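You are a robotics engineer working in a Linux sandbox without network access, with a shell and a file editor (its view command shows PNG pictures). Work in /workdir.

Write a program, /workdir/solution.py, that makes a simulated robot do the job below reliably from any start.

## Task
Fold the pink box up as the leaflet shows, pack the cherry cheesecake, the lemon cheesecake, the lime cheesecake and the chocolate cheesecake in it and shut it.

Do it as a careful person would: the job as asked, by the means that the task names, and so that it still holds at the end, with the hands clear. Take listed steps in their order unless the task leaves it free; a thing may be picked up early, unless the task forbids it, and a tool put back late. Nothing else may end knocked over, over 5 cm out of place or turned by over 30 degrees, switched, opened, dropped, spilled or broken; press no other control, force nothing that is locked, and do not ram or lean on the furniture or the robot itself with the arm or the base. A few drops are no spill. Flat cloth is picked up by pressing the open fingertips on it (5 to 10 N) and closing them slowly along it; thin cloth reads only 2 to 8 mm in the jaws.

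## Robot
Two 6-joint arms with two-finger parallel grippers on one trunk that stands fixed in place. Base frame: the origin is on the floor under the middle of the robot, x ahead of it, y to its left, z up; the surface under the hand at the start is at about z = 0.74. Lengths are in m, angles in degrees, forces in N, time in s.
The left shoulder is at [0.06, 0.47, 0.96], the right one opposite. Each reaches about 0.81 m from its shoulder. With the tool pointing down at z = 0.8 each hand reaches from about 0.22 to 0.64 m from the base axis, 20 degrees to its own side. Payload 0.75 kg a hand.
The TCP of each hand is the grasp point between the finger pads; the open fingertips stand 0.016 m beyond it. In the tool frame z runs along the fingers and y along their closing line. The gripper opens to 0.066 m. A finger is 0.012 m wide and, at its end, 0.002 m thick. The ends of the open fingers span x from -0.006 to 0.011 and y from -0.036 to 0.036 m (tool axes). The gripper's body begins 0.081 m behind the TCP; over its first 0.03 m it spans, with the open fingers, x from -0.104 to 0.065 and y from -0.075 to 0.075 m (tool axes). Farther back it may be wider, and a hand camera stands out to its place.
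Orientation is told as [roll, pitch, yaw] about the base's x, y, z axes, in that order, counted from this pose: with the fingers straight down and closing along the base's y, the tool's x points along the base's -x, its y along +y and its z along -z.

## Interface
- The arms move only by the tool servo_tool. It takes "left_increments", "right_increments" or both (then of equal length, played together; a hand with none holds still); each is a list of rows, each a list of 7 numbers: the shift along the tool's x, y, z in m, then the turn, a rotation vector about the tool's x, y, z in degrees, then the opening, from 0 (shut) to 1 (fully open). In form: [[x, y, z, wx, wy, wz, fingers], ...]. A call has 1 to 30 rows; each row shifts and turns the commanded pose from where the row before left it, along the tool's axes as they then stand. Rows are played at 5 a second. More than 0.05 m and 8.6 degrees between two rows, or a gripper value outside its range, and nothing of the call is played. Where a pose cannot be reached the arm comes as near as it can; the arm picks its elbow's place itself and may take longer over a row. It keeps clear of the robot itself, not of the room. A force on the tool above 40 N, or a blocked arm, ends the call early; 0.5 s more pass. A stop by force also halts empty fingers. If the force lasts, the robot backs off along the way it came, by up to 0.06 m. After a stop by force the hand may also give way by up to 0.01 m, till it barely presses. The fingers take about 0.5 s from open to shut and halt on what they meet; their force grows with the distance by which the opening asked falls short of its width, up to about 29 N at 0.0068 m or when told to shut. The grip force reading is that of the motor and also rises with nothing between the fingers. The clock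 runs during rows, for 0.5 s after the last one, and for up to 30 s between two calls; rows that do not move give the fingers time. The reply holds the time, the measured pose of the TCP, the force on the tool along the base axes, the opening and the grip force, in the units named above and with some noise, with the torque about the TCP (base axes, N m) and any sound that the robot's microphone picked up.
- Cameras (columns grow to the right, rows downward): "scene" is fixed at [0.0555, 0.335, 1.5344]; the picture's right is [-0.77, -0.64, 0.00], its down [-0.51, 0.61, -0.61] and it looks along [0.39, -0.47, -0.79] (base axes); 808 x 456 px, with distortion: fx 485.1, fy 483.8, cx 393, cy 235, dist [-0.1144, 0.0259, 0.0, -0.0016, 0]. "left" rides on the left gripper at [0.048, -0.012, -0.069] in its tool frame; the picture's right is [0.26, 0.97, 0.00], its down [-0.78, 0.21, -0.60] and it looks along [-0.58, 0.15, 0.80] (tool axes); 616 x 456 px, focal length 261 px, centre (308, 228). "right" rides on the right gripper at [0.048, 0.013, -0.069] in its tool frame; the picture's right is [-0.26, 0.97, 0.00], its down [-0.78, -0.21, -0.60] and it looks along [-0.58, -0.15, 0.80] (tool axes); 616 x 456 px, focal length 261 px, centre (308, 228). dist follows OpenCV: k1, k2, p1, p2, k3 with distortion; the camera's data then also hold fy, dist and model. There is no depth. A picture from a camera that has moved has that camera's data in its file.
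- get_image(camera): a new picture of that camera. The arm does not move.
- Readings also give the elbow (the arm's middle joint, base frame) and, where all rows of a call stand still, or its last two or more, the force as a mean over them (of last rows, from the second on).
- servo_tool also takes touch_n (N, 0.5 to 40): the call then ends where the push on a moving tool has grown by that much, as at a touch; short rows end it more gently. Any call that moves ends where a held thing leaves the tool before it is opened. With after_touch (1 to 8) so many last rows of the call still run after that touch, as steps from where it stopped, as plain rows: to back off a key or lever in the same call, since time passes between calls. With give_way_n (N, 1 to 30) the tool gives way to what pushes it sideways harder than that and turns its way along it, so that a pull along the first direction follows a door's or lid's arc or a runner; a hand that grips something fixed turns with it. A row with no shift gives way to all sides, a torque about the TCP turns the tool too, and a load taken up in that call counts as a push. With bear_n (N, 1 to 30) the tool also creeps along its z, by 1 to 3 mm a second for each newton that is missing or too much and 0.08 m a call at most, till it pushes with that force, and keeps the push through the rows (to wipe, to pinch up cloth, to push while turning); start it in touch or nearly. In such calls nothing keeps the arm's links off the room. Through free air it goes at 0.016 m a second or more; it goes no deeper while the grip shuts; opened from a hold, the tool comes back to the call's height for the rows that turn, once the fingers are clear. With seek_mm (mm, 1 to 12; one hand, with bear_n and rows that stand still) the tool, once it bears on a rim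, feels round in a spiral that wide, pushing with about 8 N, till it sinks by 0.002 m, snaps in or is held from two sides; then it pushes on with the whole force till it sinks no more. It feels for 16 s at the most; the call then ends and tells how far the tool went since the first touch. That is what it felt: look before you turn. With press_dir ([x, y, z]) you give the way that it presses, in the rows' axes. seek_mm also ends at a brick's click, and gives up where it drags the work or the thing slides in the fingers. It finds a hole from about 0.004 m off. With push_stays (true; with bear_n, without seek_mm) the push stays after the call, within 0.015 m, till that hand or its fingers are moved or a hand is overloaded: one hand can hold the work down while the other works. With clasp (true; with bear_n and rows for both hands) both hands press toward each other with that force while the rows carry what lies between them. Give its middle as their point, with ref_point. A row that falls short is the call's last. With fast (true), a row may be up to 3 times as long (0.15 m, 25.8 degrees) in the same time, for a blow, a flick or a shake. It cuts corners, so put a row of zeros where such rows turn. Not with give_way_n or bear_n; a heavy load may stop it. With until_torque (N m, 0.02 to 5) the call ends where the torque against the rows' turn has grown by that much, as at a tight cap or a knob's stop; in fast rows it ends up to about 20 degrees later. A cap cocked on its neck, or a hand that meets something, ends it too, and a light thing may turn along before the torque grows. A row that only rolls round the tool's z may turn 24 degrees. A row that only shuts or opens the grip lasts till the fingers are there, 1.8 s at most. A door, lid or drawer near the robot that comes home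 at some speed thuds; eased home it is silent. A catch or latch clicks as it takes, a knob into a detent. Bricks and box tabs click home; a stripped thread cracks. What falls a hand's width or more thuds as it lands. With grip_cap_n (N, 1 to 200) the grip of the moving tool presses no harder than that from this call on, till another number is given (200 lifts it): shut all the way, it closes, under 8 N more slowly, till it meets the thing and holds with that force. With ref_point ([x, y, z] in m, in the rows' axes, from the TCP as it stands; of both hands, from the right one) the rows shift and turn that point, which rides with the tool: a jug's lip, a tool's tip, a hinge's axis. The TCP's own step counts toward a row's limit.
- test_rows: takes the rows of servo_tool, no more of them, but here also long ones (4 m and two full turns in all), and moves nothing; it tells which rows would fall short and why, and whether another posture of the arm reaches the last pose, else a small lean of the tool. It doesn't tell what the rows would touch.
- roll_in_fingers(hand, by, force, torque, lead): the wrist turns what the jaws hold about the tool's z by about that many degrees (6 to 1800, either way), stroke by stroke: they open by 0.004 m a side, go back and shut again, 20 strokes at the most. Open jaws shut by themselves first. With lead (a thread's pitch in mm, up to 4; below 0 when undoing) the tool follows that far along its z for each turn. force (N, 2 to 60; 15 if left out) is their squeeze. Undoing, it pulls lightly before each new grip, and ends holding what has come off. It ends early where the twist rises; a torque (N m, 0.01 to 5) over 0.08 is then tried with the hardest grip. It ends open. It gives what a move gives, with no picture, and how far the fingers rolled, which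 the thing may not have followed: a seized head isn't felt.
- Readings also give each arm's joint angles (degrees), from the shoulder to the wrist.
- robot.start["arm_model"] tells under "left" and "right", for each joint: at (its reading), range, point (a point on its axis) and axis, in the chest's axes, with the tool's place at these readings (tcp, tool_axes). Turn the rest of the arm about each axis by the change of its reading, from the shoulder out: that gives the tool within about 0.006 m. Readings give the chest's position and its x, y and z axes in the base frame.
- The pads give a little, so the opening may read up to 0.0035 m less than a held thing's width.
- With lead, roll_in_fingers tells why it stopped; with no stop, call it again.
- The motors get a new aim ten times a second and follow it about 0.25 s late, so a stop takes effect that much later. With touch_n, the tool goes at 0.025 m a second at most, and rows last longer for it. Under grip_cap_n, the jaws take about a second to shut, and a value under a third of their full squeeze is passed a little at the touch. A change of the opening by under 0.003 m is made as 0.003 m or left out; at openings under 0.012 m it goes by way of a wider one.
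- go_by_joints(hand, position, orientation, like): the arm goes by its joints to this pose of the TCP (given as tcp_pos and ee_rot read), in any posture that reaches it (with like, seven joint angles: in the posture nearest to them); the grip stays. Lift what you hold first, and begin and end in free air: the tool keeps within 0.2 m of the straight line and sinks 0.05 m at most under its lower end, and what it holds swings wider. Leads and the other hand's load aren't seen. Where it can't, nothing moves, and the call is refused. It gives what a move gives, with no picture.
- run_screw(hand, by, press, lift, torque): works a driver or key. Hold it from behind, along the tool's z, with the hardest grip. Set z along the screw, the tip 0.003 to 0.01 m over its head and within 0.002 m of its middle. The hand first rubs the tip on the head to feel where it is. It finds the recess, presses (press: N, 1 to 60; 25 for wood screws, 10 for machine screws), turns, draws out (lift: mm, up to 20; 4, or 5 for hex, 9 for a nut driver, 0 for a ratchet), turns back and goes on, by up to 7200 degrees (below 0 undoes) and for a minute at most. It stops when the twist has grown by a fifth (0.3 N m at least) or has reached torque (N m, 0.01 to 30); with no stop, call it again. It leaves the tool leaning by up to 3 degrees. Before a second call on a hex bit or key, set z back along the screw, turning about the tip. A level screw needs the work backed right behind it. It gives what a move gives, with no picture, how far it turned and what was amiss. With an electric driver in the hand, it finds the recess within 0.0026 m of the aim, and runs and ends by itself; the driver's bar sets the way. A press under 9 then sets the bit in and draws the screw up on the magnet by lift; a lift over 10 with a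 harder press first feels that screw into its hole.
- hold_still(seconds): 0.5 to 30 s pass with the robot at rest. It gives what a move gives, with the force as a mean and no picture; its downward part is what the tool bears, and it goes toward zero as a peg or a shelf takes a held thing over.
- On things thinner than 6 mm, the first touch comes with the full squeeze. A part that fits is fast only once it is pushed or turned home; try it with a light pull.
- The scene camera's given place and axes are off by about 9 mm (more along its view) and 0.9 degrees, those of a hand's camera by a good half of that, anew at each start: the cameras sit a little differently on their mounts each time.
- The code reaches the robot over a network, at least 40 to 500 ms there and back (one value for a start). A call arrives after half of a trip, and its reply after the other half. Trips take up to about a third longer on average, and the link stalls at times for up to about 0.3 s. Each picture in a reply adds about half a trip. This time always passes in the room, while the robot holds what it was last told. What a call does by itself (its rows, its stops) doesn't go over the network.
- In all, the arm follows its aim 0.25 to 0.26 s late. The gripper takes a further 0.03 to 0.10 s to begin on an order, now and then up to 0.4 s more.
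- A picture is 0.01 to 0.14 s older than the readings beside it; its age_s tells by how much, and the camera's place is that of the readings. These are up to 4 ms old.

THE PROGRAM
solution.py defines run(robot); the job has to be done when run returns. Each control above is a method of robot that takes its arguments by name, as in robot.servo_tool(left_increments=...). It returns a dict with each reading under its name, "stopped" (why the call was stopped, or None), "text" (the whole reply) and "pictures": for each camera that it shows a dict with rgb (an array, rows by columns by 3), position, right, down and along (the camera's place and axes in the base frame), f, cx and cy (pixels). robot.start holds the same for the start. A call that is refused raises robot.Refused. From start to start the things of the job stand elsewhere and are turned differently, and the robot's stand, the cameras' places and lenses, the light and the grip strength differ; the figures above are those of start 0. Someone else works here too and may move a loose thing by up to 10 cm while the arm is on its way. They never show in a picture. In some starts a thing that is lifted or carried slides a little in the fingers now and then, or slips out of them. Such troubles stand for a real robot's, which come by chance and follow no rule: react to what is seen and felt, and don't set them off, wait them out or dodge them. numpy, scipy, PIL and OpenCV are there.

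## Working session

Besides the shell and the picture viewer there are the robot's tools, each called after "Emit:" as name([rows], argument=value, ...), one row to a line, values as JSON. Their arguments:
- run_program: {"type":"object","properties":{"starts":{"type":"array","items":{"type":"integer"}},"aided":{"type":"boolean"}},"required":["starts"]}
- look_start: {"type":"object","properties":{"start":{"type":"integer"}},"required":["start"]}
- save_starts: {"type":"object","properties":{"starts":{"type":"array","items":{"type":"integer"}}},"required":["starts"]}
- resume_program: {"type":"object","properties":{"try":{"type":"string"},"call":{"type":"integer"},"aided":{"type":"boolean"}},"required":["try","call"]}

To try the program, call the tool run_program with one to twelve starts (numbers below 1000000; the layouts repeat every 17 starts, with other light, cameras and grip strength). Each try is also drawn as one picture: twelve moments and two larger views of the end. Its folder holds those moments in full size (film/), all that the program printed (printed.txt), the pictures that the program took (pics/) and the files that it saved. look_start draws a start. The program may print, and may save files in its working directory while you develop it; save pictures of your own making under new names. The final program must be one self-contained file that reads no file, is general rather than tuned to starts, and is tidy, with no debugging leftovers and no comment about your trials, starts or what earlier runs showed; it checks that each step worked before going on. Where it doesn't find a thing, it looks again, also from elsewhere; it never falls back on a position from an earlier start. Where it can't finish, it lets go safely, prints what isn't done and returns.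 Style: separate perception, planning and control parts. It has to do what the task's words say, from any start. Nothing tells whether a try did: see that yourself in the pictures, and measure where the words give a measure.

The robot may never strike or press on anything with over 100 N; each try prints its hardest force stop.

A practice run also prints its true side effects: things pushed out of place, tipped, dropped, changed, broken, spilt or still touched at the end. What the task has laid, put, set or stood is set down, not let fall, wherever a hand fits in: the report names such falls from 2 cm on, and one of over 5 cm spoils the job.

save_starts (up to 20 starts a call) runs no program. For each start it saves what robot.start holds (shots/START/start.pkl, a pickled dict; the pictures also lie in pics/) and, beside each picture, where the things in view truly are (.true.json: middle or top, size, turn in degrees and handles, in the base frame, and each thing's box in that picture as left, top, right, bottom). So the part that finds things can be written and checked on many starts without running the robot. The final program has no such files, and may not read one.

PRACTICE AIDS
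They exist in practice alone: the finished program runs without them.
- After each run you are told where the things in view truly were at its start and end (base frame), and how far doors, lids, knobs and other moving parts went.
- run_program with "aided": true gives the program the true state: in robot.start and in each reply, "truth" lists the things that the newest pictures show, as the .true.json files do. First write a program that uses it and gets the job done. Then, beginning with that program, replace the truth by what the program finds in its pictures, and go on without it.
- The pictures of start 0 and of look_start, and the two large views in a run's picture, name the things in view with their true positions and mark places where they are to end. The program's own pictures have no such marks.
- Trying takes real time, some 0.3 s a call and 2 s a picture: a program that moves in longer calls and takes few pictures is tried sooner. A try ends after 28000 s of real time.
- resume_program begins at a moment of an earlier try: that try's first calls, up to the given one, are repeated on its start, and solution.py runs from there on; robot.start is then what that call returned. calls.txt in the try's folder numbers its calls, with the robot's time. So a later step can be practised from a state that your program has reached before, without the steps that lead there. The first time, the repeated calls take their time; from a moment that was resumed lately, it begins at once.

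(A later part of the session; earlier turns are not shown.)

```bash
cd /workdir && cat src/parts/p1_models.py src/devlog.py
```

```text
"""Fold the pink box up, pack the four cheesecakes in it and shut it.

The file has five parts: models, perception, planning, control and the job itself.

The box frame has its origin under the middle of the box's base. Its x axis points to the right
side, its y axis to the back wall and the lid, its z axis up. Poses and the world's state are in
metres and radians. Dimensions and planned moves are written in millimetres and degrees.
"""
import functools
import itertools
from collections import namedtuple
from dataclasses import dataclass, replace

import cv2
import numpy as np
from scipy.spatial import ConvexHull
from scipy.spatial.transform import Rotation


class Setback(Exception):
    """A step did not go as planned; the hands have to let go and the scene be looked at anew."""


class Unreachable(Setback):
    """An arm cannot take a pose."""


# ==================================================================================================
# Models: rigid motions, the arms, the hands and the card blank
# ==================================================================================================

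MM = 0.001
UP = np.array([0.0, 0.0, 1.0])
HANDS = ('left', 'right')
TABLE = 0.74
FINGERS_DOWN = np.diag([-1.0, 1.0, -1.0])
TIP = np.array([2.5, 0, 16]) * MM            # between the fingertips, in the tool frame
OPEN = 66                                    # widest opening of the jaws
BLADE = 1.75                                 # thickness of a fingertip
CARD = 3                                     # thickness of the card
CAKE_RADIUS, CAKE_HEIGHT, CREAM_RADIUS = 24, 23.5, 22.8
BOARD_SIZE = (320, 100, 10)
FLAVOURS = ('cherry', 'lemon', 'lime', 'chocolate')


def sind(degrees):
    return np.sin(np.radians(degrees))


def cosd(degrees):
    return np.cos(np.radians(degrees))


def norm(vectors):
    return np.linalg.norm(vectors, axis=-1)


def unit(vectors):
    vectors = np.asarray(vectors, float)
    return vectors / (norm(vectors)[..., None] + 1e-12)


def dot(a, b):
    return np.sum(a * b, axis=-1)


def rot(vector):
    return cv2.Rodrigues(np.array(vector, float))[0]


def rotvec(matrix):
    return Rotation.from_matrix(matrix).as_rotvec()


def pose(rotation=None, position=(0, 0, 0)):
    result = np.eye(4)
    if rotation is not None:
        result[:3, :3] = rotation
    result[:3, 3] = position
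    return result


def hinged(point, turn):
    """The motion that turns by a rotation vector about a point."""
    rotation = rot(turn)
    return pose(rotation, point - rotation @ point)


def on_table(place):
    """The pose of a thing that lies on the table at (x, y, yaw)."""
    return pose(rot(UP * place[2]), (place[0], place[1], TABLE))


def inverse(frame):
    return pose(frame[:3, :3].T, -frame[:3, :3].T @ frame[:3, 3])


def apply(frame, points):
    return np.asarray(points, float) @ frame[:3, :3].T + frame[:3, 3]


def axes_pose(axes, position):
    """The pose with these three axes, made exactly orthogonal."""
    u, _, v = np.linalg.svd(np.array(axes, float).T)
    return pose(u @ v, position)


def cuboid(xs, ys, zs):
    return np.array(list(itertools.product(xs, ys, zs)), float) * MM


def cuboid_gap(points, low, high):
    """Signed distance of points from an upright cuboid."""
    beyond = np.maximum(np.asarray(low) - points, points - np.asarray(high))
    return norm(np.maximum(beyond, 0)) + np.minimum(beyond.max(-1), 0)


class Kinematics:
    """Forward and inverse kinematics of an arm's six joints, in the base frame."""

    JOINTS = [0, 1, 3, 4, 5, 6]              # the third of the seven readings is fixed

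    def __init__(self, start, hand):
        model = start['arm_model'][hand]
        chest = axes_pose(np.round(start['chest axes'], 2), np.round(start['chest position'], 3))
        self.home = np.radians(model['at'])[self.JOINTS]
        self.low, self.high = np.radians(model['range'])[self.JOINTS].T
        self.points = apply(chest, np.array(model['point'])[self.JOINTS])
        self.axes = unit(np.array(model['axis'])[self.JOINTS]) @ chest[:3, :3].T
        self.tool = chest @ axes_pose(model['tool_axes'], model['tcp'])
        self.shoulder, self.wrist = self.points[1], apply(inverse(self.tool), self.points[4])

    def links(self, joints):
        """The tool's pose, and each joint's axis and a point on it."""
        frame, axes, points = np.eye(4), [], []
        for axis, point, turn in zip(self.axes, self.points, joints - self.home):
            axes.append(frame[:3, :3] @ axis)
            points.append(frame[:3, :3] @ point + frame[:3, 3])
            frame = frame @ hinged(point, axis * turn)
        return frame @ self.tool, np.array(axes), np.array(points)

    def forward(self, joints):
        return self.links(joints)[0]

    def jacobian(self, joints):
        """The tool's pose and its change with the joints."""
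        tool, axes, points = self.links(joints)
        return tool, np.vstack([np.cross(axes, tool[:3, 3] - points).T, axes.T])

    def stretch(self, tool):
        """The vector from the shoulder to the wrist for a tool pose."""
        return apply(tool, self.wrist) - self.shoulder

    def solve(self, target, joints):
        """The joints nearest to the given ones for a tool pose, and the error that is left."""
        for _ in range(40):
            tool, jacobian = self.jacobian(joints)
            error = np.r_[target[:3, 3] - tool[:3, 3], rotvec(target[:3, :3] @ tool[:3, :3].T)]
            if np.abs(error).max() < 1e-6:
                break
            step = np.linalg.solve(jacobian.T @ jacobian + 1e-6 * np.eye(6), jacobian.T @ error)
            step *= min(1, 0.3 / np.abs(step).max())
            joints = np.clip(joints + step, self.low, self.high)
        return joints, np.abs(error).max()


def hand_parts(hand, width):
    """Corners of the convex pieces of a gripper in its tool frame; the four finger pieces first."""
    knuckle = cuboid((-24, 29), (5, 25), [-44])
    blade = np.vstack([cuboid((-2.4, 7.4), (0, BLADE), [16]), knuckle])
    heel = np.vstack([knuckle, cuboid((-20, 25), (5, 34), [-80])])
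    fingers = [(piece + [0, width / 2, 0]) * [1, side, 1]
               for piece in (blade, heel) for side in (1, -1)]
    lens = 13 if hand == 'right' else -13
    return fingers + [cuboid((-24, 28), (-75, 75), (-81, -118)),
                      cuboid((40, 65), (lens - 11, lens + 11), (-66, -88)),
                      cuboid((-108, -55), (-23, 23), (-95, -150)),
                      cuboid((-36, 26), (-26, 26), (-118, -215))]


@functools.lru_cache(maxsize=None)
def hand_shape(hand, millimetres):
    """Points along a gripper's edges, and the face planes of each of its pieces."""
    points, faces = [], []
    for corners in hand_parts(hand, millimetres * MM):
        hull = ConvexHull(corners)
        faces.append(np.unique(hull.equations.round(6), axis=0))
        edges = {pair for face in hull.simplices for pair in itertools.combinations(sorted(face), 2)}
        for a, b in edges:
            count = int(norm(corners[a] - corners[b]) / 0.014) + 2
            points.append(np.linspace(corners[a], corners[b], count))
    return np.unique(np.vstack(points).round(5), axis=0), faces


def hand_gap(points, hand, tool, width):
    """Distance of points from a gripper."""
    local = apply(inverse(tool), points)
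    faces = hand_shape(hand, round(width / MM))[1]
    return np.min([(local @ planes[:, :3].T + planes[:, 3]).max(1) for planes in faces], axis=0)


Panel = namedtuple('Panel', 'parent hinge axis pieces')
Piece = namedtuple('Piece', 'panel normals limits corners')


def blank_panels():
    """The flat blank: each panel's parent, its hinge and its convex pieces."""
    def both_halves(half):
        return half + [(-x, y) for x, y in half[::-1]]

    def band(*half):
        return [both_halves(list(half))]

    tabs = [[(s * 29, -182.5), (s * 30, -185.7), (s * 60, -185.7), (s * 61, -182.5)]
            for s in (1, -1)]
    panels = {
        'base': Panel(None, (0, 0), (0, 0), band((81.5, -79), (81.5, 79))),
        'front': Panel('base', (0, -79), (-1, 0), band((83, -128.3), (83, -79))),
        'top': Panel('front', (0, -128.3), (-1, 0), band((79.5, -134.8), (79.5, -128.3))),
        'inner': Panel('top', (0, -134.8), (-1, 0), band((76.5, -182.5), (79.5, -134.8)) + tabs),
        'back': Panel('base', (0, 79), (1, 0), band((81.5, 79), (81.5, 128.3))),
        'lid': Panel('back', (0, 128.3), (1, 0), band((77.1, 128.3), (77.1, 276.2))),
        'flap': Panel('lid', (0, 276.2), (1, 0), band((72, 276.2), (60.5, 317))),
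    }
    wall = [(81.5, -75.75), (130.7, -75.75), (130.7, 75.75), (81.5, 75.75)]
    front_ear = [(85, -75.75), (85, -135.5), (119, -135.5), (129, -116), (129, -75.75)]
    back_ear = [(85, 75.75), (129, 75.75), (129, 114), (119, 133), (85, 133)]
    wing = [(77.1, 135.5), (85, 137), (92, 142), (103, 154), (117.5, 181), (117.5, 254),
            (77.1, 269.5)]
    for s, end in ((1, '_r'), (-1, '_l')):
        side = 'side' + end
        panels[side] = Panel('base', (s * 81.5, 0), (0, -s), [np.multiply(wall, (s, 1))])
        panels['front_ear' + end] = Panel(side, (0, -75.75), (-1, 0),
                                          [np.multiply(front_ear, (s, 1))])
        panels['back_ear' + end] = Panel(side, (0, 75.75), (1, 0), [np.multiply(back_ear, (s, 1))])
        panels['wing' + end] = Panel('lid', (s * 77.1, 0), (0, -s), [np.multiply(wing, (s, 1))])
    return panels


class Blank:
    """The card as rigid panels on hinges. Its folds are a vector of angles, one for each panel."""

    SLOTS = [[(s * 26.5, -75), (s * 63, -75), (s * 63, -70), (s * 26.5, -70)] for s in (1, -1)]

    def __init__(self):
        self.panels = blank_panels()
        self.index = {name: i for i, name in enumerate(self.panels)}
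        self.count = len(self.panels)
        self.carried_by = np.zeros((self.count, self.count))
        self.pieces, rim = [], []
        for i, panel in enumerate(self.panels.values()):
            if panel.parent:
                self.carried_by[i] = self.carried_by[self.index[panel.parent]]
                self.carried_by[i, i] = 1
            for polygon in panel.pieces:
                corners, outward, rows = self.border(i, polygon, hole=False)
                limits = np.r_[dot(outward[:, :2], corners), CARD * MM, 0]
                self.pieces.append(Piece(i, np.vstack([outward, UP, -UP]), limits, corners))
                rim += rows
        for slot in self.SLOTS:
            rim += self.border(0, slot, hole=True)[2]
        self.rim = [np.array(column) for column in zip(*rim)]

    @staticmethod
    def border(panel, polygon, hole):
        """A polygon's corners, its edges' normals, and samples along the edges of both faces."""
        corners = np.array(polygon, float) * MM
        following = np.roll(corners, -1, axis=0)
        if np.sum(corners[:, 0] * following[:, 1] - corners[:, 1] * following[:, 0]) < 0:
            corners = corners[::-1]
        edges = np.pad(np.roll(corners, -1, axis=0) - corners, ((0, 0), (0, 1)))
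        outward = np.cross(unit(edges), UP)
        rows = []
        for corner, edge, out in zip(corners, edges, outward):
            count = max(1, int(norm(edge) / 0.004))
            for part, (height, face) in itertools.product(range(count), ((0, -1), (CARD * MM, 1))):
                point = np.r_[corner, height] + edge * (part + 0.5) / count
                rows.append((panel, point, unit(edge), -out if hole else out, face, hole))
        return corners, outward, rows

    def folds(self, start=None, **degrees):
        """A vector of folds: flat, or as given, with the named ones changed."""
        folds = np.zeros(self.count) if start is None else start.copy()
        for name, angle in degrees.items():
            folds[self.index[name]] = np.radians(angle)
        return folds

    def frames(self, folds):
        """The motion of each panel from where it lies flat, in the box frame."""
        frames = [np.eye(4)]
        for panel, fold in list(zip(self.panels.values(), folds))[1:]:
            turn = hinged(np.r_[panel.hinge, CARD / 2] * MM, np.r_[panel.axis, 0] * fold)
            frames.append(frames[self.index[panel.parent]] @ turn)
        return np.array(frames)

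    def hinges(self, frames):
        """A point on each hinge, and its axis."""
        points = [apply(frame, np.r_[panel.hinge, CARD / 2] * MM)
                  for frame, panel in zip(frames, self.panels.values())]
        axes = [frame[:3, :2] @ panel.axis for frame, panel in zip(frames, self.panels.values())]
        return np.array(points), np.array(axes)

    def frame(self, name, start=None, **degrees):
        return self.frames(self.folds(start, **degrees))[self.index[name]]

    def rim_points(self, frames):
        panel, point = self.rim[:2]
        return np.einsum('nij,nj->ni', frames[panel, :3, :3], point) + frames[panel, :3, 3]

    def cast(self, frames, eye, rays):
        """How many ray lengths from the eye each ray first meets card (inf for never)."""
        depth = np.full(len(rays), np.inf)
        for piece in self.pieces:
            normals = piece.normals @ frames[piece.panel, :3, :3].T
            slope = rays @ normals.T
            slope[np.abs(slope) < 1e-12] = 1e-12
            crossing = (piece.limits - normals @ (eye - frames[piece.panel, :3, 3])) / slope
            enters = np.where(slope < 0, crossing, 0).max(1)
            leaves = np.where(slope > 0, crossing, np.inf).min(1)
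            depth = np.where((enters < leaves) & (enters < depth), enters, depth)
        return depth

    def gap(self, frames, points):
        """Distance of points in the box frame from the card."""
        return np.min([(apply(inverse(frames[piece.panel]), points) @ piece.normals.T
                        - piece.limits).max(1) for piece in self.pieces], axis=0)


BLANK = Blank()


def rest_angle(folded, held=0):
    """The angle to which a crease springs back after it was folded so far for so many seconds."""
    return max(0, (0.60 + 0.06 * min(1, held / 30) ** 0.6) * (folded - 12))
"""development wrapper: logs beside the final program, which itself ignores the truth"""
import os
os.environ['OMP_NUM_THREADS']='1'
import sys,pickle,glob,time,traceback,copy
import final as F
from final import *
cv2.setNumThreads(1)
try:
    import threadpoolctl;threadpoolctl.threadpool_limits(1)
except Exception:pass
SHORT={'right side':'side_r','left side':'side_l','right back ear':'back_ear_r','left back ear':'back_ear_l','right front ear':'front_ear_r','left front ear':'front_ear_l','back wall':'back','front wall':'front','inner wall':'inner','wall top':'top','lid':'lid','lid flap':'flap','right lid wing':'wing_r','left lid wing':'wing_l'}
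AB=dict(side_r='sR',side_l='sL',back_ear_r='bR',back_ear_l='bL',front_ear_r='fR',front_ear_l='fL',wing_r='wR',wing_l='wL',front='F',top='T',inner='I',back='B',lid='L',flap='P')
G=dict(t=0,calls=0,truth=[],known={},f=None)
def log(*a):
    if G['f']:print('%4.0f c%d'%(G['t'],G['calls']),*a,file=G['f'],flush=True)
def brief(o):return ' '.join(f'{AB[n]}{o[n]:.0f}' for n in AB if n in o and abs(o[n])>2.5)
def true_folds(tr):return {SHORT[t['name'][9:]]:t['now'] for t in tr if t['name'][9:] in SHORT}
def where(depth=2):
    st=[f for f in traceback.extract_stack() if f.filename.endswith('final.py')]
    st=[f for f in st if f.name not in('run','persist','move','follow','adopt','call','check','look')]
    return '.'.join(f.name for f in st[-3:])
def ints(v):return '['+' '.join('%.0f'%x for x in v)+']'
def compare(w):
    tr=G['truth'];tf=true_folds(tr);e={n:w.angle(n) for n in AB};b=[t for t in tr if t['name']=='pink box']
    s='E'+ints(w.place*[1e3,1e3,57.3])+' '+brief(e)
    if b:s+=' | T'+ints([b[0]['centre'][0]*1e3,b[0]['centre'][1]*1e3,b[0]['yaw']%360])+(' tilt%d'%b[0]['tilt'] if b[0]['tilt'] else '')
    bad={n:v for n,v in tf.items() if abs(v-e[n])>3.5}
    return s+(' OFF '+' '.join(f'{AB[n]}{v:.0f}' for n,v in bad.items()) if bad else '')
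def overlay(w,p,state=None,z=1):
    state=w.state if state is None else state
    o=np.clip(p.colour[...,::-1]*1.15,0,255).astype(np.uint8);o=cv2.resize(o,None,fx=z,fy=z)
    L=outline(p,inverse(on_table(state[w.PLACE]))@w.camera(p,state)[0],BLANK.frames(state[w.FOLDS:]))
    for uv,ou in zip(L.pixel,L.outer):cv2.circle(o,tuple(((uv+.5)*z-.5).round().astype(int).tolist()),1,(0,255,0) if ou else (255,255,0),-1)
    return o
def wrap(cls,name):
    def deco(fn):
        old=getattr(cls,name);setattr(cls,name,lambda s,*a,**k:fn(old,s,*a,**k))
    return deco
def install():
    @wrap(Rig,'call')
    def _(old,s,control,**k):
        try:r=old(s,control,**k)
        except Setback as e:log('REFUSED',e);raise
        G['calls']+=1;G['t']=r.get('t',G['t']);G['last']=r
        if r.get('truth') and control=='get_image':G['truth']=r['truth']
        extra=[l for l in r['text'].split('\n') if l and not l.startswith(('left_','right_','chest','t:','left joints','right joints','truth','stops so far'))]
        if extra:log('  !',where(),' / '.join(extra)[:260])
        return r
    @wrap(Rig,'look')
    def _(old,s,camera):
        p=old(s,camera);p.call=G['calls'];return p
    @wrap(Rig,'move')
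    def _(old,s,*a,**k):
        try:old(s,*a,**k)
        finally:
            B=s.world.box;r=G.get('last') or {}
            for h in HANDS:
                if h in k and r:log('    m',where(),h[0],'tip',ints(apply(inverse(B),apply(s.world.tool(h),TIP))*1e3),'err',ints(s.error(h)@B[:3,:3]*1e3),'F',ints(np.array(r.get(h+'_mean force',r[h+'_force']))@B[:3,:3]),'w%.1f sq%.0f'%(s.gap(h),r[h+'_grip_force']))
    @wrap(World,'adopt')
    def _(old,s,fit):
        G['fit']=fit;return old(s,fit)
    def looked(old,s,pics,*a,**k):
        ps=pics if isinstance(pics,list) else [pics];before=copy.deepcopy(s);t0=time.process_time()
        ok=old(s,pics,*a,**k);f=G['fit'];n=ps[0].call
        pickle.dump((before,[(p.camera,p.call,p.joints) for p in ps],a,k,G['truth']),open(f'w{n:04d}.pkl','wb'))
        o=overlay(s,ps[0],f.state);cv2.putText(o,f'{n} {where()[-30:]} {"" if ok else "BAD"}',(5,20),0,.6,(255,255,255),2);cv2.imwrite(f'v{n:04d}.jpg',o)
        log('  see',where(),ps[0].camera[0],'ok' if ok else 'BAD',f'{f.matched}/{f.edges} s{f.stray:.3f} c{f.cover:.0f} {time.process_time()-t0:.1f}s',compare(s));return ok
    for n in('follow','align','find_blank'):wrap(World,n)(looked)
    @wrap(World,'fit_mount')
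    def _(old,s,p):
        ok=old(s,p);log('  mount',p.camera,ok,ints(s.state[s.MOUNT[p.camera]]*1e3));return ok
    @wrap(Planner,'station')
    def _(old,s,names,places,*a):
        t0=time.process_time();r=old(s,names,places,*a)
        if len(places)>1:log('  station',names,None if r[0] is None else ints(r[0]*[1e3,1e3,57.3]),'%.0f'%(r[1]*1e3),'%.1fs'%(time.process_time()-t0))
        return r
    def cakes():return ' '.join(t['name'][:3]+ints(np.array(t['centre'])*1e3)+('tilt%d'%t['tilt'] if t['tilt']>3 else '') for t in G['truth'] if t['name'].endswith('cheesecake'))
    @wrap(Job,'see_cake')
    def _(old,s,fl,*a):
        r=old(s,fl,*a);log('  cake',fl,None if r is None else ints(r*1e3),'| T',cakes());return r
    @wrap(Job,'search_cakes')
    def _(old,s,*a):
        try:old(s,*a)
        finally:log('  cakes',' '.join(k[:3]+ints(v*1e3) for k,v in s.world.cakes.items()),'board',None if s.world.board is None else ints(s.world.board*[1e3,1e3,57.3]),'| T',cakes())
    def save(s,tag):
        r=s.rig.robot;s.rig.robot=None
        try:pickle.dump((s,G['step'],G['calls'],G['t']),open(f'job_c{G["calls"]:04d}_t{G["t"]:.1f}_{tag}.pkl','wb'))
        finally:s.rig.robot=r
    @wrap(Job,'persist')
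    def _(old,s,title,action):
        G['step']=G['titles'].index(title);log('STEP',title,time.strftime('%X'),'cpu %.0f'%time.process_time());save(s,'step')
        if G.get('until') and title.startswith(G['until']):raise SystemExit
        def act():
            try:action()
            except Setback as e:log('SETBACK',title,':',e,'@',' '.join(f'{f.name}:{f.lineno}' for f in traceback.extract_tb(e.__traceback__) if f.filename.endswith('final.py'))[-150:]);G['setbacks']=G.get('setbacks',0)+1;raise
        return old(s,title,act)
    @wrap(Job,'recover')
    def _(old,s):
        save(s,'recover')
        if G.get('setbacks',0)>G.get('patience',99):raise SystemExit
        try:old(s)
        except Setback as e:log('SETBACK in recover:',e,'@',' '.join(f'{f.name}:{f.lineno}' for f in traceback.extract_tb(e.__traceback__) if f.filename.endswith('final.py'))[-150:]);G['setbacks']=G.get('setbacks',0)+1;raise
def main(robot,until=None,patience=99,prepare=None):
    G['f']=open('out.txt','w');G['until']=until;G['patience']=patience;install();F.print=lambda *a:log('PRINT',*a)
    st=robot.start;first=0;rec=False
    try:
        if st['t']>0:
            for f in sorted(glob.glob(f'/workdir/runs/*/job_*_t{st["t"]:.1f}_*.pkl'))[::-1]:
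                job,first,G['calls'],G['t']=pickle.load(open(f,'rb'));rec='recover' in f
                if all(norm(job.rig.arms[h].reading[:3,3]-st[h+'_tcp_pos'])<0.0015 for h in HANDS):break
            else:raise RuntimeError('no pickle')
            log('resumed',f);job.rig.robot=robot
        else:job=Job(robot)
        steps=job.steps();G['titles']=[t for t,_ in steps];G['step']=first
        Job.steps=(lambda old:lambda s:old(s)[first:])(Job.steps)
        if prepare:prepare(job)
        if rec:job.recover()
        job.run()
    except SystemExit:log('EXIT')
    except Exception:log('CRASH',traceback.format_exc())
    log('END',time.strftime('%X'),'cpu %.0f'%time.process_time())
```

```bash
cd /workdir && cat src/parts/p2_perception.py
```

```text
# ==================================================================================================
# Perception: pictures, the box's outline, the state of the world, the cakes and their board
# ==================================================================================================

def camera_pose(data):
    return axes_pose([data['right'], data['down'], data['along']], data['position'])


def tool_pose(reply, hand):
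    turn = Rotation.from_euler('xyz', reply[hand + '_ee_rot'], degrees=True).as_matrix()
    return pose(turn @ FINGERS_DOWN, reply[hand + '_tcp_pos'])


class Picture:
    """A camera's picture with its lens, and with its pixels sorted into card, robot and others."""

    SHRINK = 4                               # silhouettes are compared at this reduction

    def __init__(self, camera, data):
        rgb = np.asarray(data['rgb'], np.float32)
        self.camera, self.joints = camera, None
        self.height, self.width = rgb.shape[:2]
        self.focal = np.array([data['f'], data.get('fy', data['f'])])
        self.centre = np.array([data['cx'], data['cy']]) - 0.5
        self.distortion = None if data.get('dist') is None else np.array(data['dist'], float)
        self.colour = cv2.GaussianBlur(rgb, (0, 0), 0.7)
        smooth = cv2.GaussianBlur(rgb, (0, 0), 1.0)
        self.pink = np.log(smooth + 4) @ np.float32([1, -2, 1])
        self.light = np.ascontiguousarray(smooth[..., 0])

        lit = self.light > 0.3 * np.percentile(self.light, 90)
        counts, bins = np.histogram(self.pink[lit], np.arange(0.2, 0.56, 0.02))
        typical = bins[np.argmax(counts)] + 0.01
        card = lit & (np.abs(self.pink - typical) < 0.06)
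        self.card_pink = typical - 0.13
        self.dark = 0.25 * np.median(self.light[card]) if card.any() else 30
        self.robot = self.evidence = None

    def mask_robot(self, pieces):
        """Blank out the robot, given as convex pieces in the camera's frame."""
        mask = np.zeros((self.height, self.width), np.uint8)
        for corners in pieces:
            if corners[:, 2].min() > 0.012:
                pixels = np.clip(self.pixel(corners), -3000, 3000).astype(np.int32)
                cv2.fillConvexPoly(mask, cv2.convexHull(pixels), 1)
        self.robot = cv2.dilate(mask, np.ones((5, 5), np.uint8)).astype(np.float32)
        self.light[(self.robot > 0) & (self.pink < self.card_pink)] = 0
        votes = np.where(self.light < self.dark, 0, np.where(self.pink > self.card_pink, 1, -1))
        size = (self.width // self.SHRINK, self.height // self.SHRINK)
        self.evidence = cv2.resize(np.float32(votes), size, interpolation=cv2.INTER_AREA)

    def pixel(self, points):
        """Where points in the camera's frame are pictured."""
        flat = points[..., :2] / np.maximum(points[..., 2:], 1e-3)
        if self.distortion is not None:
            k1, k2, p1, p2, k3 = self.distortion
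            x, y, r = flat[..., 0], flat[..., 1], np.minimum(dot(flat, flat), 2.0)
            skew = [2 * p1 * x * y + p2 * (r + 2 * x * x), p1 * (r + 2 * y * y) + 2 * p2 * x * y]
            flat = flat * (1 + k1 * r + k2 * r ** 2 + k3 * r ** 3)[..., None] + np.stack(skew, -1)
        return flat * self.focal + self.centre

    def inside(self, pixels, margin=2):
        corner = np.array([self.width, self.height]) - 1
        return np.all((pixels > margin) & (pixels < corner - margin), axis=-1)

    def shows(self, points, margin=2):
        depth = points[..., 2]
        ahead = (depth > 0.03) & (np.abs(points[..., :2]).max(-1) < 1.3 * depth)
        return ahead & self.inside(self.pixel(points), margin)

    @staticmethod
    def sample(image, pixels):
        """An image's values at a two-dimensional array of pixels."""
        if not pixels.size:
            return np.zeros(pixels.shape[:2] + image.shape[2:])
        return cv2.remap(image, np.float32(pixels), None, cv2.INTER_LINEAR,
                         borderMode=cv2.BORDER_REPLICATE)

    def silhouette(self, frames):
        """The reduced mask of the card, whose panels' frames are given in the camera's."""
        mask = np.zeros(self.evidence.shape, np.uint8)
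        for piece in BLANK.pieces:
            frame = frames[piece.panel]
            corners = piece.corners @ frame[:3, :2].T + frame[:3, 3] + frame[:3, 2] * CARD * MM / 2
            if corners[:, 2].max() > 0.03:
                eighths = np.clip((self.pixel(corners) + 0.5) / self.SHRINK * 8 - 4, -3e4, 3e4)
                cv2.fillConvexPoly(mask, eighths.astype(np.int32), 1, shift=3)
        return mask


Outline = namedtuple('Outline', 'point across pixel normal gain panel outer')


def outline(picture, camera, frames):
    """The visible points of the card's edges, for a camera in the box frame.

    across is the way in which a point has to move to cross its edge in the picture, gain the pixels
    that it crosses for a metre. An outer point has something other than card behind it.
    """
    panel, _, along, outward, face, hole = BLANK.rim
    eye, axes, turns = camera[:3, 3], camera[:3, :3], frames[panel, :3, :3]
    point = BLANK.rim_points(frames)
    along, outward = (np.einsum('nij,nj->ni', turns, way) for way in (along, outward))
    facing = turns[:, :, 2] * face[:, None]
    keep = (dot(facing, eye - point) > 0) & picture.shows((point - eye) @ axes, 4)
    point, along, outward, facing, panel, hole = (
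        values[keep] for values in (point, along, outward, facing, panel, hole))

    ray = point - eye
    across = unit(np.cross(ray, along))
    across *= np.sign(dot(across, outward))[:, None]
    pixel = picture.pixel(ray @ axes)
    tangent, crossing = ((picture.pixel((ray + 1e-4 * way) @ axes) - pixel) / 1e-4
                         for way in (along, across))
    normal = unit(np.c_[tangent[:, 1], -tangent[:, 0]])
    normal *= np.sign(dot(normal, crossing))[:, None]
    gain = dot(normal, crossing) + 1e-6

    cut_face = np.clip(-dot(across, facing), 0, 1) * CARD * MM * gain
    probes = [ray] + [ray + across * ((past + cut_face) / gain)[:, None] for past in (1, 3)]
    on, near, far = (BLANK.cast(frames, eye, np.vstack(probes)).reshape(3, -1) - 1) * norm(ray)
    outer = np.isinf(near) & np.isinf(far) | hole & (np.abs(far) < 0.004) & (gain > 900)
    step = ~hole & (np.minimum(near, far) > 0.006) & np.isfinite(near + far)
    good = (on > -0.0007) & (outer | step) & (norm(tangent) > 0.25 * gain)
    return Outline(*(v[good] for v in (point, across, pixel, normal, gain, panel, outer)))


def edge_offsets(picture, line, reach):
    """How many pixels from each outline point the pictured edge lies, and the weight of that."""
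    steps = np.arange(-reach - 3, reach + 3.01, 0.5)
    pixels = line.pixel[:, None] + steps[:, None] * line.normal[:, None]
    pink, colour = picture.sample(picture.pink, pixels), picture.sample(picture.colour, pixels)
    usable = picture.inside(pixels, 1) & (picture.sample(picture.light, pixels) > picture.dark)
    at = np.arange(6, len(steps) - 6)
    from_card = usable[:, at - 5] & usable[:, at] & usable[:, at + 5] \
        & (pink[:, at - 5] > picture.card_pink)
    fading = (pink[:, at - 3] - pink[:, at + 3]) * (pink[:, at + 5] < picture.card_pink - 0.08)
    shade = np.log(colour[..., 0] + 4)
    shading = np.abs(shade[:, at - 2] - shade[:, at + 2]) * (pink[:, at + 5] > picture.card_pink)
    strength = np.where(line.outer[:, None], np.maximum(fading, 0), shading) * from_card
    best = np.argmax(strength * np.exp(-0.5 * (steps[at] / (0.8 * reach)) ** 2), axis=1)
    rows = np.arange(len(best))

    window = colour[rows[:, None], best[:, None] + np.arange(1, 12)]
    contrast = (window[:, 0] - window[:, -1])[:, None]
    blend = np.clip(dot(window - window[:, -1:], contrast) / (dot(contrast, contrast) + 1e-6), 0, 1)
    offset = np.where(line.outer, steps[best + 1] + 0.5 * blend.sum(1) - 0.25, steps[best + 6])
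    found = strength[rows, best]
    return offset, np.where(line.outer, found > 0.12, 0.5 * (found > 0.05))


def finger_edges(width):
    """Points on the edges of the open fingers, the edges' directions and the ways off them."""
    edges = (((7.4, BLADE, 16), (15.43, 19.41, -24), np.linspace(0.08, 0.75, 14), (1, 0, 0)),
             ((-2.43, 0, 16), (-16.77, 3.91, -24), np.linspace(0.08, 1.2, 18), (-1, -1, 0)),
             ((7.4, 0, 16), (-2.43, 0, 16), np.linspace(0.25, 0.8, 6), (0, -1, 0.3)))
    rows = []
    for side, (start, end, parts, away) in itertools.product((1, -1), edges):
        start, end = ((np.array(p) * MM + [0, width / 2, 0]) * [1, side, 1] for p in (start, end))
        rows += [(start + part * (end - start), end - start, np.multiply(away, [1, side, 1]))
                 for part in parts]
    return [np.array(column) for column in zip(*rows)]


def robust_update(mean, covariance, start, measure, reaches, noise):
    """An iterated Kalman update that discounts outliers, begun at the state start.

    measure(state, reach) gives the Jacobian, offsets and weights of the edges found within reach.
    Returns the new state, its covariance, and the size of each offset that is left.
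    """
    state, information = start.copy(), np.linalg.inv(covariance)
    for reach in reaches:
        jacobian, offset, weight = measure(state, reach)
        change = np.zeros(len(state))
        for width in [reach / 2] + [reach / 4] * 5:
            left = (offset - jacobian @ change) / width
            trust = weight / (1 + left ** 2) ** 2 / max(noise, reach / 5) ** 2
            normal = jacobian.T @ (jacobian * trust[:, None]) + information
            change = np.linalg.solve(
                normal, jacobian.T @ (trust * offset) - information @ (state - mean))
        state += change
    covariance = np.linalg.inv(normal)
    left = np.where(weight > 0, np.abs(offset - jacobian @ change), np.inf)
    return state, (covariance + covariance.T) / 2, left


@dataclass
class Fit:
    """A state fitted to pictures, and how well they bear it out."""
    state: np.ndarray
    covariance: np.ndarray
    edges: int                               # outline points that are in the open
    matched: int                             # those of them that lie on a pictured edge
    cover: float                             # pink within the silhouette, less what is not pink
    stray: float                             # share of the silhouette that is not pink

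    @property
    def good(self):
        return self.matched >= 0.55 * (self.edges - 8) and self.stray < 0.05 and self.cover > 50


class World:
    """One Kalman filter for the arms' errors, the cameras' mounts, the box's place and its folds.

    Each arm has fixed offsets of its joints and offsets that wander as its posture changes.
    """

    OFFSETS = {'left': slice(0, 6), 'right': slice(6, 12)}
    WANDER = {'left': slice(12, 18), 'right': slice(18, 24)}
    MOUNT = {'left': slice(24, 30), 'right': slice(30, 36), 'scene': slice(36, 42)}
    PLACE = [42, 43, 44]
    FOLDS = 45
    WANDER_SIZE = np.radians([0.25, 0.25, 0.3, 0.45, 0.45, 0.4])
    REACHES = (40, 30, 20, 12, 8, 5, 3, 2.5)

    def __init__(self, start, arms):
        self.arms = arms
        self.scene = camera_pose(start['pictures']['scene'])
        self.last_seen = {hand: arms[hand].joints for hand in HANDS}
        self.board, self.cakes = None, {}
        self.state = np.zeros(self.FOLDS + BLANK.count)
        spread = np.full(len(self.state), 1e-4)
        for hand in HANDS:
            spread[self.OFFSETS[hand]] = np.radians([1.5, 1.2, 1.2, 3, 3, 3])
            spread[self.WANDER[hand]] = self.WANDER_SIZE
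            spread[self.MOUNT[hand]] = 0.004, 0.004, 0.007, 0.006, 0.006, 0.006
        spread[self.MOUNT['scene']] = 0.01, 0.01, 0.01, 0.012, 0.012, 0.012
        self.covariance = np.diag(spread ** 2)

    @property
    def place(self):
        return self.state[self.PLACE]

    @property
    def box(self):
        return on_table(self.place)

    @property
    def folds(self):
        return self.state[self.FOLDS:].copy()

    def angle(self, *names):
        """The sum of these folds, in degrees."""
        return float(np.degrees(sum(self.folds[BLANK.index[name]] for name in names)))

    def reset(self, index, value, spread):
        self.state[index] = value
        self.covariance[index] = self.covariance[:, index] = 0
        self.covariance[index, index] = spread ** 2

    def expect(self, spread, **degrees):
        """Folds were changed, and are now thought to be at these angles."""
        for name, angle in degrees.items():
            self.reset(self.FOLDS + BLANK.index[name], np.radians(angle), np.radians(spread))

    def loosen(self, spread, *names):
        """Folds may have changed by about so many degrees."""
        indices = [self.FOLDS + BLANK.index[name] for name in names]
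        self.covariance[indices, indices] += np.radians(spread) ** 2

    def nudge(self, shift, turn, place=None):
        """The box may have moved by about so many millimetres and degrees, or was put at a place."""
        self.covariance[self.PLACE, self.PLACE] += np.array([shift * MM] * 2 + [np.radians(turn)]) ** 2
        if place is not None:
            self.state[self.PLACE] = place

    def memory(self, hand, joints):
        """How much of the wandering offsets still holds at these joints."""
        return np.exp(-norm(joints - self.last_seen[hand]) / 1.2)

    def offsets(self, hand, joints):
        """True joint angles less their readings."""
        wander = self.state[self.WANDER[hand]] * self.memory(hand, joints)
        return self.state[self.OFFSETS[hand]] + wander

    def tool(self, hand):
        arm = self.arms[hand]
        return arm.kinematics.forward(arm.joints + self.offsets(hand, arm.joints))

    def camera(self, picture, state=None):
        """The true pose of a picture's camera, and its change with the state."""
        state, name = self.state if state is None else state, picture.camera
        jacobian = np.zeros((6, len(state)))
        given = self.scene
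        if name in HANDS:
            joints = picture.joints + state[self.OFFSETS[name]] + state[self.WANDER[name]]
            tool, axes, points = self.arms[name].kinematics.links(joints)
            given = tool @ self.arms[name].mount
        error = state[self.MOUNT[name]]
        camera = given @ pose(rot(error[3:]), error[:3])
        jacobian[:, self.MOUNT[name]] = np.kron(np.eye(2), given[:3, :3])
        if name in HANDS:
            by_joint = np.vstack([np.cross(axes, camera[:3, 3] - points).T, axes.T])
            jacobian[:, self.OFFSETS[name]] = jacobian[:, self.WANDER[name]] = by_joint
        return camera, jacobian

    def picture(self, camera, data):
        """Prepare a new picture, letting the offsets of its arm wander first."""
        picture = Picture(camera, data)
        if camera in HANDS:
            arm, wander = self.arms[camera], self.WANDER[camera]
            picture.joints = arm.kinematics.solve(
                camera_pose(data) @ inverse(arm.mount), arm.joints)[0]
< truncated lines 306-320 >
...lbow, _, wrist = arm.kinematics.links(arm.joints)[2][1:5]
        return [apply(self.tool(hand), piece) for piece in hand_parts(hand, arm.width)] + [
            np.vstack([block + elbow, block + end]) for end in (shoulder, wrist)]

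    def fit_mount(self, picture):
        """Correct a hand camera's mount by where it shows its own open fingers."""
        arm, mount = self.arms[picture.camera], self.MOUNT[picture.camera]
        points, along, away = finger_edges(arm.width)
        red = np.ascontiguousarray(picture.colour[..., 0])

        def pixels(error, shift=0):
            view = inverse(arm.mount @ pose(rot(error[3:]), error[:3]))
            return picture.pixel(apply(view, points + shift))

        def measure(state, reach):
            error = state[mount]
            pixel = pixels(error)
            tangent = pixels(error, 0.01 * along) - pixel
            normal = unit(np.c_[tangent[:, 1], -tangent[:, 0]])
            normal *= np.sign(dot(normal, pixels(error, MM * away) - pixel))[:, None]
            steps = np.arange(-reach - 3, reach + 3.01, 0.5)
            line = picture.sample(red, pixel[:, None] + steps[:, None] * normal[:, None])
            at = np.arange(6, len(steps) - 6)
            rise = np.log((line[:, at + 4] + 10) / (line[:, at - 4] + 10)) * (line[:, at + 4] > 60)
            best = rise.argmax(1)
            window = line[np.arange(len(best))[:, None], best[:, None] + np.arange(13)]
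            finger = (window - window[:, -1:]) / (window[:, :1] - window[:, -1:] + 1e-6)
            jacobian = np.zeros((len(points), len(state)))
            jacobian[:, mount] = np.transpose(
                [dot(pixels(error + change) - pixel, normal) / 1e-6 for change in np.eye(6) * 1e-6])
            offset = steps[best] + 0.5 * np.clip(finger, 0, 1).sum(1) - 0.25
            return jacobian, offset, 1.0 * (rise.max(1) > 0.45)

        state, covariance, left = robust_update(
            self.state, self.covariance, self.state, measure, (45, 30, 20, 12, 6, 3), 0.6)
        good = np.mean(left < 0.8) > 0.6
        if good:
            self.state, self.covariance = state, covariance
        return good

    def silhouettes(self, pictures, cameras, state):
        frames = on_table(state[self.PLACE]) @ BLANK.frames(state[self.FOLDS:])
        return [picture.silhouette(inverse(camera) @ frames)
                for picture, camera in zip(pictures, cameras)]

    def fit(self, pictures, start=None, reach=20):
        """Fit the card's outline to the pictures' edges."""
        lines = {}

        def measure_one(picture, state, reach):
            camera, by_state = self.camera(picture, state)
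            box, frames = on_table(state[self.PLACE]), BLANK.frames(state[self.FOLDS:])
            line = lines[picture] = outline(picture, inverse(box) @ camera, frames)
            point, across = apply(box, line.point), line.across @ box[:3, :3].T
            jacobian = -np.c_[across, np.cross(point - camera[:3, 3], across)] @ by_state
            jacobian[:, self.PLACE] = np.c_[across[:, :2], np.cross(line.point, line.across)[:, 2]]
            pivots, axes = BLANK.hinges(frames)
            swing = np.cross(axes, line.point[:, None] - pivots)
            jacobian[:, self.FOLDS:] = dot(swing, line.across[:, None]) * BLANK.carried_by[line.panel]
            return (jacobian * line.gain[:, None], *edge_offsets(picture, line, reach))

        def measure(state, reach):
            return map(np.concatenate, zip(*(measure_one(p, state, reach) for p in pictures)))

        state, covariance, left = robust_update(
            self.state, self.covariance, self.state if start is None else start, measure,
            [r for r in self.REACHES if r <= reach], 1.2)
        in_the_open = np.concatenate([
            line.outer & (p.sample(p.light, (line.pixel + 2 * line.normal)[:, None])[:, 0] > p.dark)
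            for p, line in lines.items()])
        tolerance = np.maximum(1.5, MM * np.concatenate([line.gain for line in lines.values()]))
        masks = self.silhouettes(pictures, [self.camera(p, state)[0] for p in pictures], state)
        votes = np.concatenate([p.evidence[mask > 0] for p, mask in zip(pictures, masks)])
        core = np.concatenate([p.evidence[cv2.erode(mask, None) > 0]
                               for p, mask in zip(pictures, masks)])
        return Fit(state, covariance, int(in_the_open.sum()),
                   int(np.sum(in_the_open & (left < tolerance))), float(votes.sum()),
                   float(np.sum(core < -0.5) / max(1, np.sum(np.abs(core) > 0.5))))

    def search(self, pictures, start, spans):
        """The state whose silhouette covers the pink best, with some entries free within spans."""
        indices, (low, high) = list(spans), np.array(list(spans.values())).T
        cameras = [self.camera(picture, start)[0] for picture in pictures]
        random = np.random.default_rng(0)

        def filled(values):
            state = start.copy()
            state[indices] = values
            return state

        def cover(values):
            masks = self.silhouettes(pictures, cameras, filled(values))
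            departure = np.abs((values - start[indices]) / (high - low)).sum()
            return sum(p.evidence[m > 0].sum() for p, m in zip(pictures, masks)) - 10 * departure

        count = min(12 * len(spans) ** 2 + 12, 240)
        tried = np.vstack([start[indices], random.uniform(low, high, (count, len(spans)))])
        scores = np.array([cover(values) for values in tried])
        for scale in 0.17 * 0.65 ** np.arange(8):
            best = np.argsort(-scores)[:2 + len(spans)]
            new = tried[random.choice(best, count // 3)]
            changed = random.uniform(size=new.shape) < max(0.5, 3 / len(spans))
            new += changed * random.normal(size=new.shape) * scale * (high - low)
            new = np.clip(new, low, high)
            tried = np.vstack([tried[best], new])
            scores = np.r_[scores[best], [cover(values) for values in new]]
        return filled(tried[np.argmax(scores)]), scores.max()

    def around(self, shift, turn):
        """Spans of the box's place within so many millimetres and degrees."""
        sizes = shift * MM, shift * MM, np.radians(turn)
        return {i: (self.state[i] - size, self.state[i] + size) for i, size in zip(self.PLACE, sizes)}

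    def adopt(self, fit):
        if fit.good:
            self.state, self.covariance = fit.state, fit.covariance
        return fit.good

    def refit(self, pictures, guess, indices):
        """Fit from a guess, without what was believed about some entries of the state."""
        before = self.state.copy(), self.covariance.copy()
        for index in indices:
            self.reset(index, guess[index], 0.15 if index >= self.PLACE[2] else 0.03)
        fit = self.fit(pictures, guess, 30)
        self.state, self.covariance = before
        return fit

    def follow(self, pictures, doubts=None, anywhere=False):
        """Update the box from pictures; doubts gives the range of folds that may be far off."""
        spans = {self.FOLDS + BLANK.index[name]: np.radians(span)
                 for name, span in (doubts or {}).items()}
        fit = self.fit(pictures)
        if spans and fit.good:
            guess, cover = self.search(pictures, fit.state, spans)
            changed = [i for i in spans if abs(guess[i] - fit.state[i]) > np.radians(6)]
            if changed and cover > fit.cover + 15:
                other = self.refit(pictures, guess, changed)
                if other.good and other.cover + other.matched > fit.cover + fit.matched:
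                    fit = other
        for shift, turn in ((30, 10), (130, 45)) if anywhere else ():
            if not fit.good:
                free = {**self.around(shift, turn), **spans}
                fit = self.refit(pictures, self.search(pictures, self.state, free)[0], free)
        return self.adopt(fit)

    def align(self, picture):
        """Fit the first picture of a camera whose pose is still several degrees off."""
        guess = self.search([picture], self.state, self.around(50, 12))[0]
        return self.adopt(self.fit([picture], guess, 30))

    def find_blank(self, pictures, cell=0.005):
        """Search the whole table for the flat blank."""
        grid, votes = level_grid(TABLE, (0.1, -0.75), (0.85, 0.5), cell), 0
        for picture in pictures:
            points = apply(inverse(self.camera(picture)[0]), grid)
            pixels = picture.pixel(points) / Picture.SHRINK
            votes += picture.shows(points) * picture.sample(picture.evidence, pixels)
        template = np.zeros((131, 131), np.float32)
        for piece in BLANK.pieces:
            cv2.fillConvexPoly(template, np.int32(np.round(piece.corners[:, ::-1] / cell + 65)), 1)
        guess = self.state.copy()
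        guess[self.PLACE] = best_match(grid, votes, template, range(0, 360, 3))[0]
        return self.adopt(self.refit(pictures, guess, self.PLACE))


def level_grid(height, low, high, cell):
    axes = [np.arange(a, b, cell) for a, b in zip(low, high)]
    return np.stack(np.meshgrid(*axes, [height], indexing='ij'), -1)[:, :, 0]


def best_match(grid, votes, template, turns):
    """The place (x, y, yaw) at which a square template gathers the most votes, and how many."""
    best, middle = (None, -np.inf), (len(template) - 1) / 2
    for turn in turns:
        turned = cv2.warpAffine(template, cv2.getRotationMatrix2D((middle, middle), turn, 1),
                                template.shape)
        score = cv2.filter2D(np.float32(votes), -1, turned, borderType=cv2.BORDER_CONSTANT)
        peak = np.unravel_index(score.argmax(), score.shape)
        if score[peak] > best[1]:
            best = np.r_[grid[peak][:2], np.radians(turn)], score[peak]
    return best


def plan_view(picture, camera, height, low, high, cell):
    """A level plane's points, their log colours, and which of them are in the open."""
    grid = level_grid(height, low, high, cell)
    points = apply(inverse(camera), grid)
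    pixels = picture.pixel(points)
    clear = picture.shows(points) & (picture.sample(picture.robot, pixels) < 0.5)
    return grid, np.log(picture.sample(picture.colour, pixels) + 6), clear


def find_board(views, cell=0.004):
    """The place of the blue-grey board from (picture, camera) views, or None."""
    votes = 0
    for picture, camera in views:
        grid, colour, clear = plan_view(picture, camera, TABLE + BOARD_SIZE[2] * MM,
                                        (0.15, -0.2), (0.72, 0.36), cell)
        if clear.sum() > 3000:
            clear &= colour[..., 1] > np.median(colour[..., 1][clear]) - 0.7
            blue = colour @ [-1, -1, 2] - 3 * np.maximum(0, colour @ [1, -2, 1] - 0.15)
            votes += clear * np.clip((blue - np.percentile(blue[clear], 35) - 0.75) / 0.3, -1, 1)
    if np.isscalar(votes):
        return None
    x, y = np.meshgrid(*[np.arange(-48, 49) * cell / MM] * 2, indexing='ij')
    beyond = np.maximum(np.abs(x) - BOARD_SIZE[0] / 2, np.abs(y) - BOARD_SIZE[1] / 2)
    template = np.where(beyond < 0, 1.0, -1.0 * (beyond < 16)) / np.sum(beyond < 0)
    place, score = best_match(grid, votes, np.float32(template), range(-90, 90, 2))
    return place if score > 0.45 else None


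Sighting = namedtuple('Sighting', 'score top tint')


def find_cakes(picture, camera, height, low=(0.2, -0.3), high=(0.72, 0.36)):
    """The rings of cream at a height, the clearest first, with their toppings' colour against it."""
    grid, colour, clear = plan_view(picture, camera, height, low, high, MM)
    rows, columns = clear.shape
    margin, bearings = 32, np.arange(24) * 15
    green = np.pad(cv2.GaussianBlur(colour[..., 1], (0, 0), 0.8), margin)
    blue = np.pad(cv2.GaussianBlur(colour[..., 2], (0, 0), 2), margin)
    clear = np.pad(clear, margin)

    def out(image, bearing, *radii):
        corners = [(margin + round(r * cosd(bearing)), margin + round(r * sind(bearing)))
                   for r in radii]
        return np.array([image[i:i + rows:2, j:j + columns:2] for i, j in corners])

    total = seen = 0
    for bearing in bearings:
        edge = out(green, bearing, 19, 21, 23).max(0) - out(green, bearing, 25, 27, 29).min(0)
        topping = out(blue, bearing, 19, 21, 23).max(0) - out(blue, bearing, 11).min(0)
        visible = out(clear, bearing, 20, 28).all(0)
        total = total + visible * np.clip(np.minimum(edge, topping) / 0.25, -1, 1)
        seen = seen + visible
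    score = cv2.GaussianBlur(np.float32(total / np.maximum(seen, 20)), (0, 0), 1)

    colour = np.pad(colour, ((margin, margin), (margin, margin), (0, 0)))
    ring = np.round(20.5 * np.array([cosd(bearings), sind(bearings)])).astype(int)
    sightings = []
    while score.max() > 0.5:
        i, j = np.unravel_index(score.argmax(), score.shape)
        u, v = margin + 2 * i, margin + 2 * j
        tint = np.median(colour[u - 9:u + 10, v - 9:v + 10], axis=(0, 1)) \
            - np.median(colour[u + ring[0], v + ring[1]], axis=0)
        sightings.append(Sighting(float(score[i, j]), grid[2 * i, 2 * j], tint))
        cv2.circle(score, (int(j), int(i)), 20, 0, -1)
    return sightings


def flavour_of(tint):
    """Which cake has a topping of this log colour against its cream."""
    known = {'cherry': (-0.25, -1.15), 'lemon': (0, -0.1), 'lime': (-0.5, -0.25),
             'chocolate': (-1.1, -1.35)}
    weights = np.array([[2, -2], [1, 0]])
    return min(known, key=lambda name: norm(weights @ (tint[:2] - known[name])))


def fit_rim(picture, camera, guess, up=UP):
    """The middle of a cake's top from the edge of its cream, and the share of it that was seen."""
    bearings = np.arange(60)[:, None] * 6
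    first = unit(np.cross(up, [1, 0, 0]))
    spokes = cosd(bearings) * first + sind(bearings) * np.cross(up, first)
    green = np.ascontiguousarray(picture.colour[..., 1])

    def measure(top, reach):
        steps = np.arange(-reach - 1, reach + 1.01, 0.25)
        points = top + (CREAM_RADIUS + steps)[:, None] * spokes[:, None] * MM
        pixels = picture.pixel(apply(inverse(camera), points))
        line = picture.sample(green, pixels)
        drop = (line[:, :-4] - line[:, 4:]) / (line.max(1, keepdims=True) + 10)
        near_peak = np.abs(np.arange(drop.shape[1]) - drop.argmax(1)[:, None]) <= 3
        weight = np.maximum(drop, 0) ** 2 * near_peak + 1e-9
        clear = picture.inside(pixels).all(1) & (picture.sample(picture.robot, pixels).max(1) < 0.5)
        ray = top + CREAM_RADIUS * MM * spokes - camera[:3, 3]
        jacobian = (spokes - up * (dot(ray, spokes) / (ray @ up))[:, None]) / MM
        return jacobian, weight @ steps[2:-2] / weight.sum(1), 1.0 * (clear & (drop.max(1) > 0.08))

    guess = np.array(guess, float)
    top, _, left = robust_update(guess, np.diag([0.02, 0.02, 0.004]) ** 2, guess, measure,
                                 (5, 4, 3, 2), 1.0)
    return top, float(np.mean(left < 0.6))
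```

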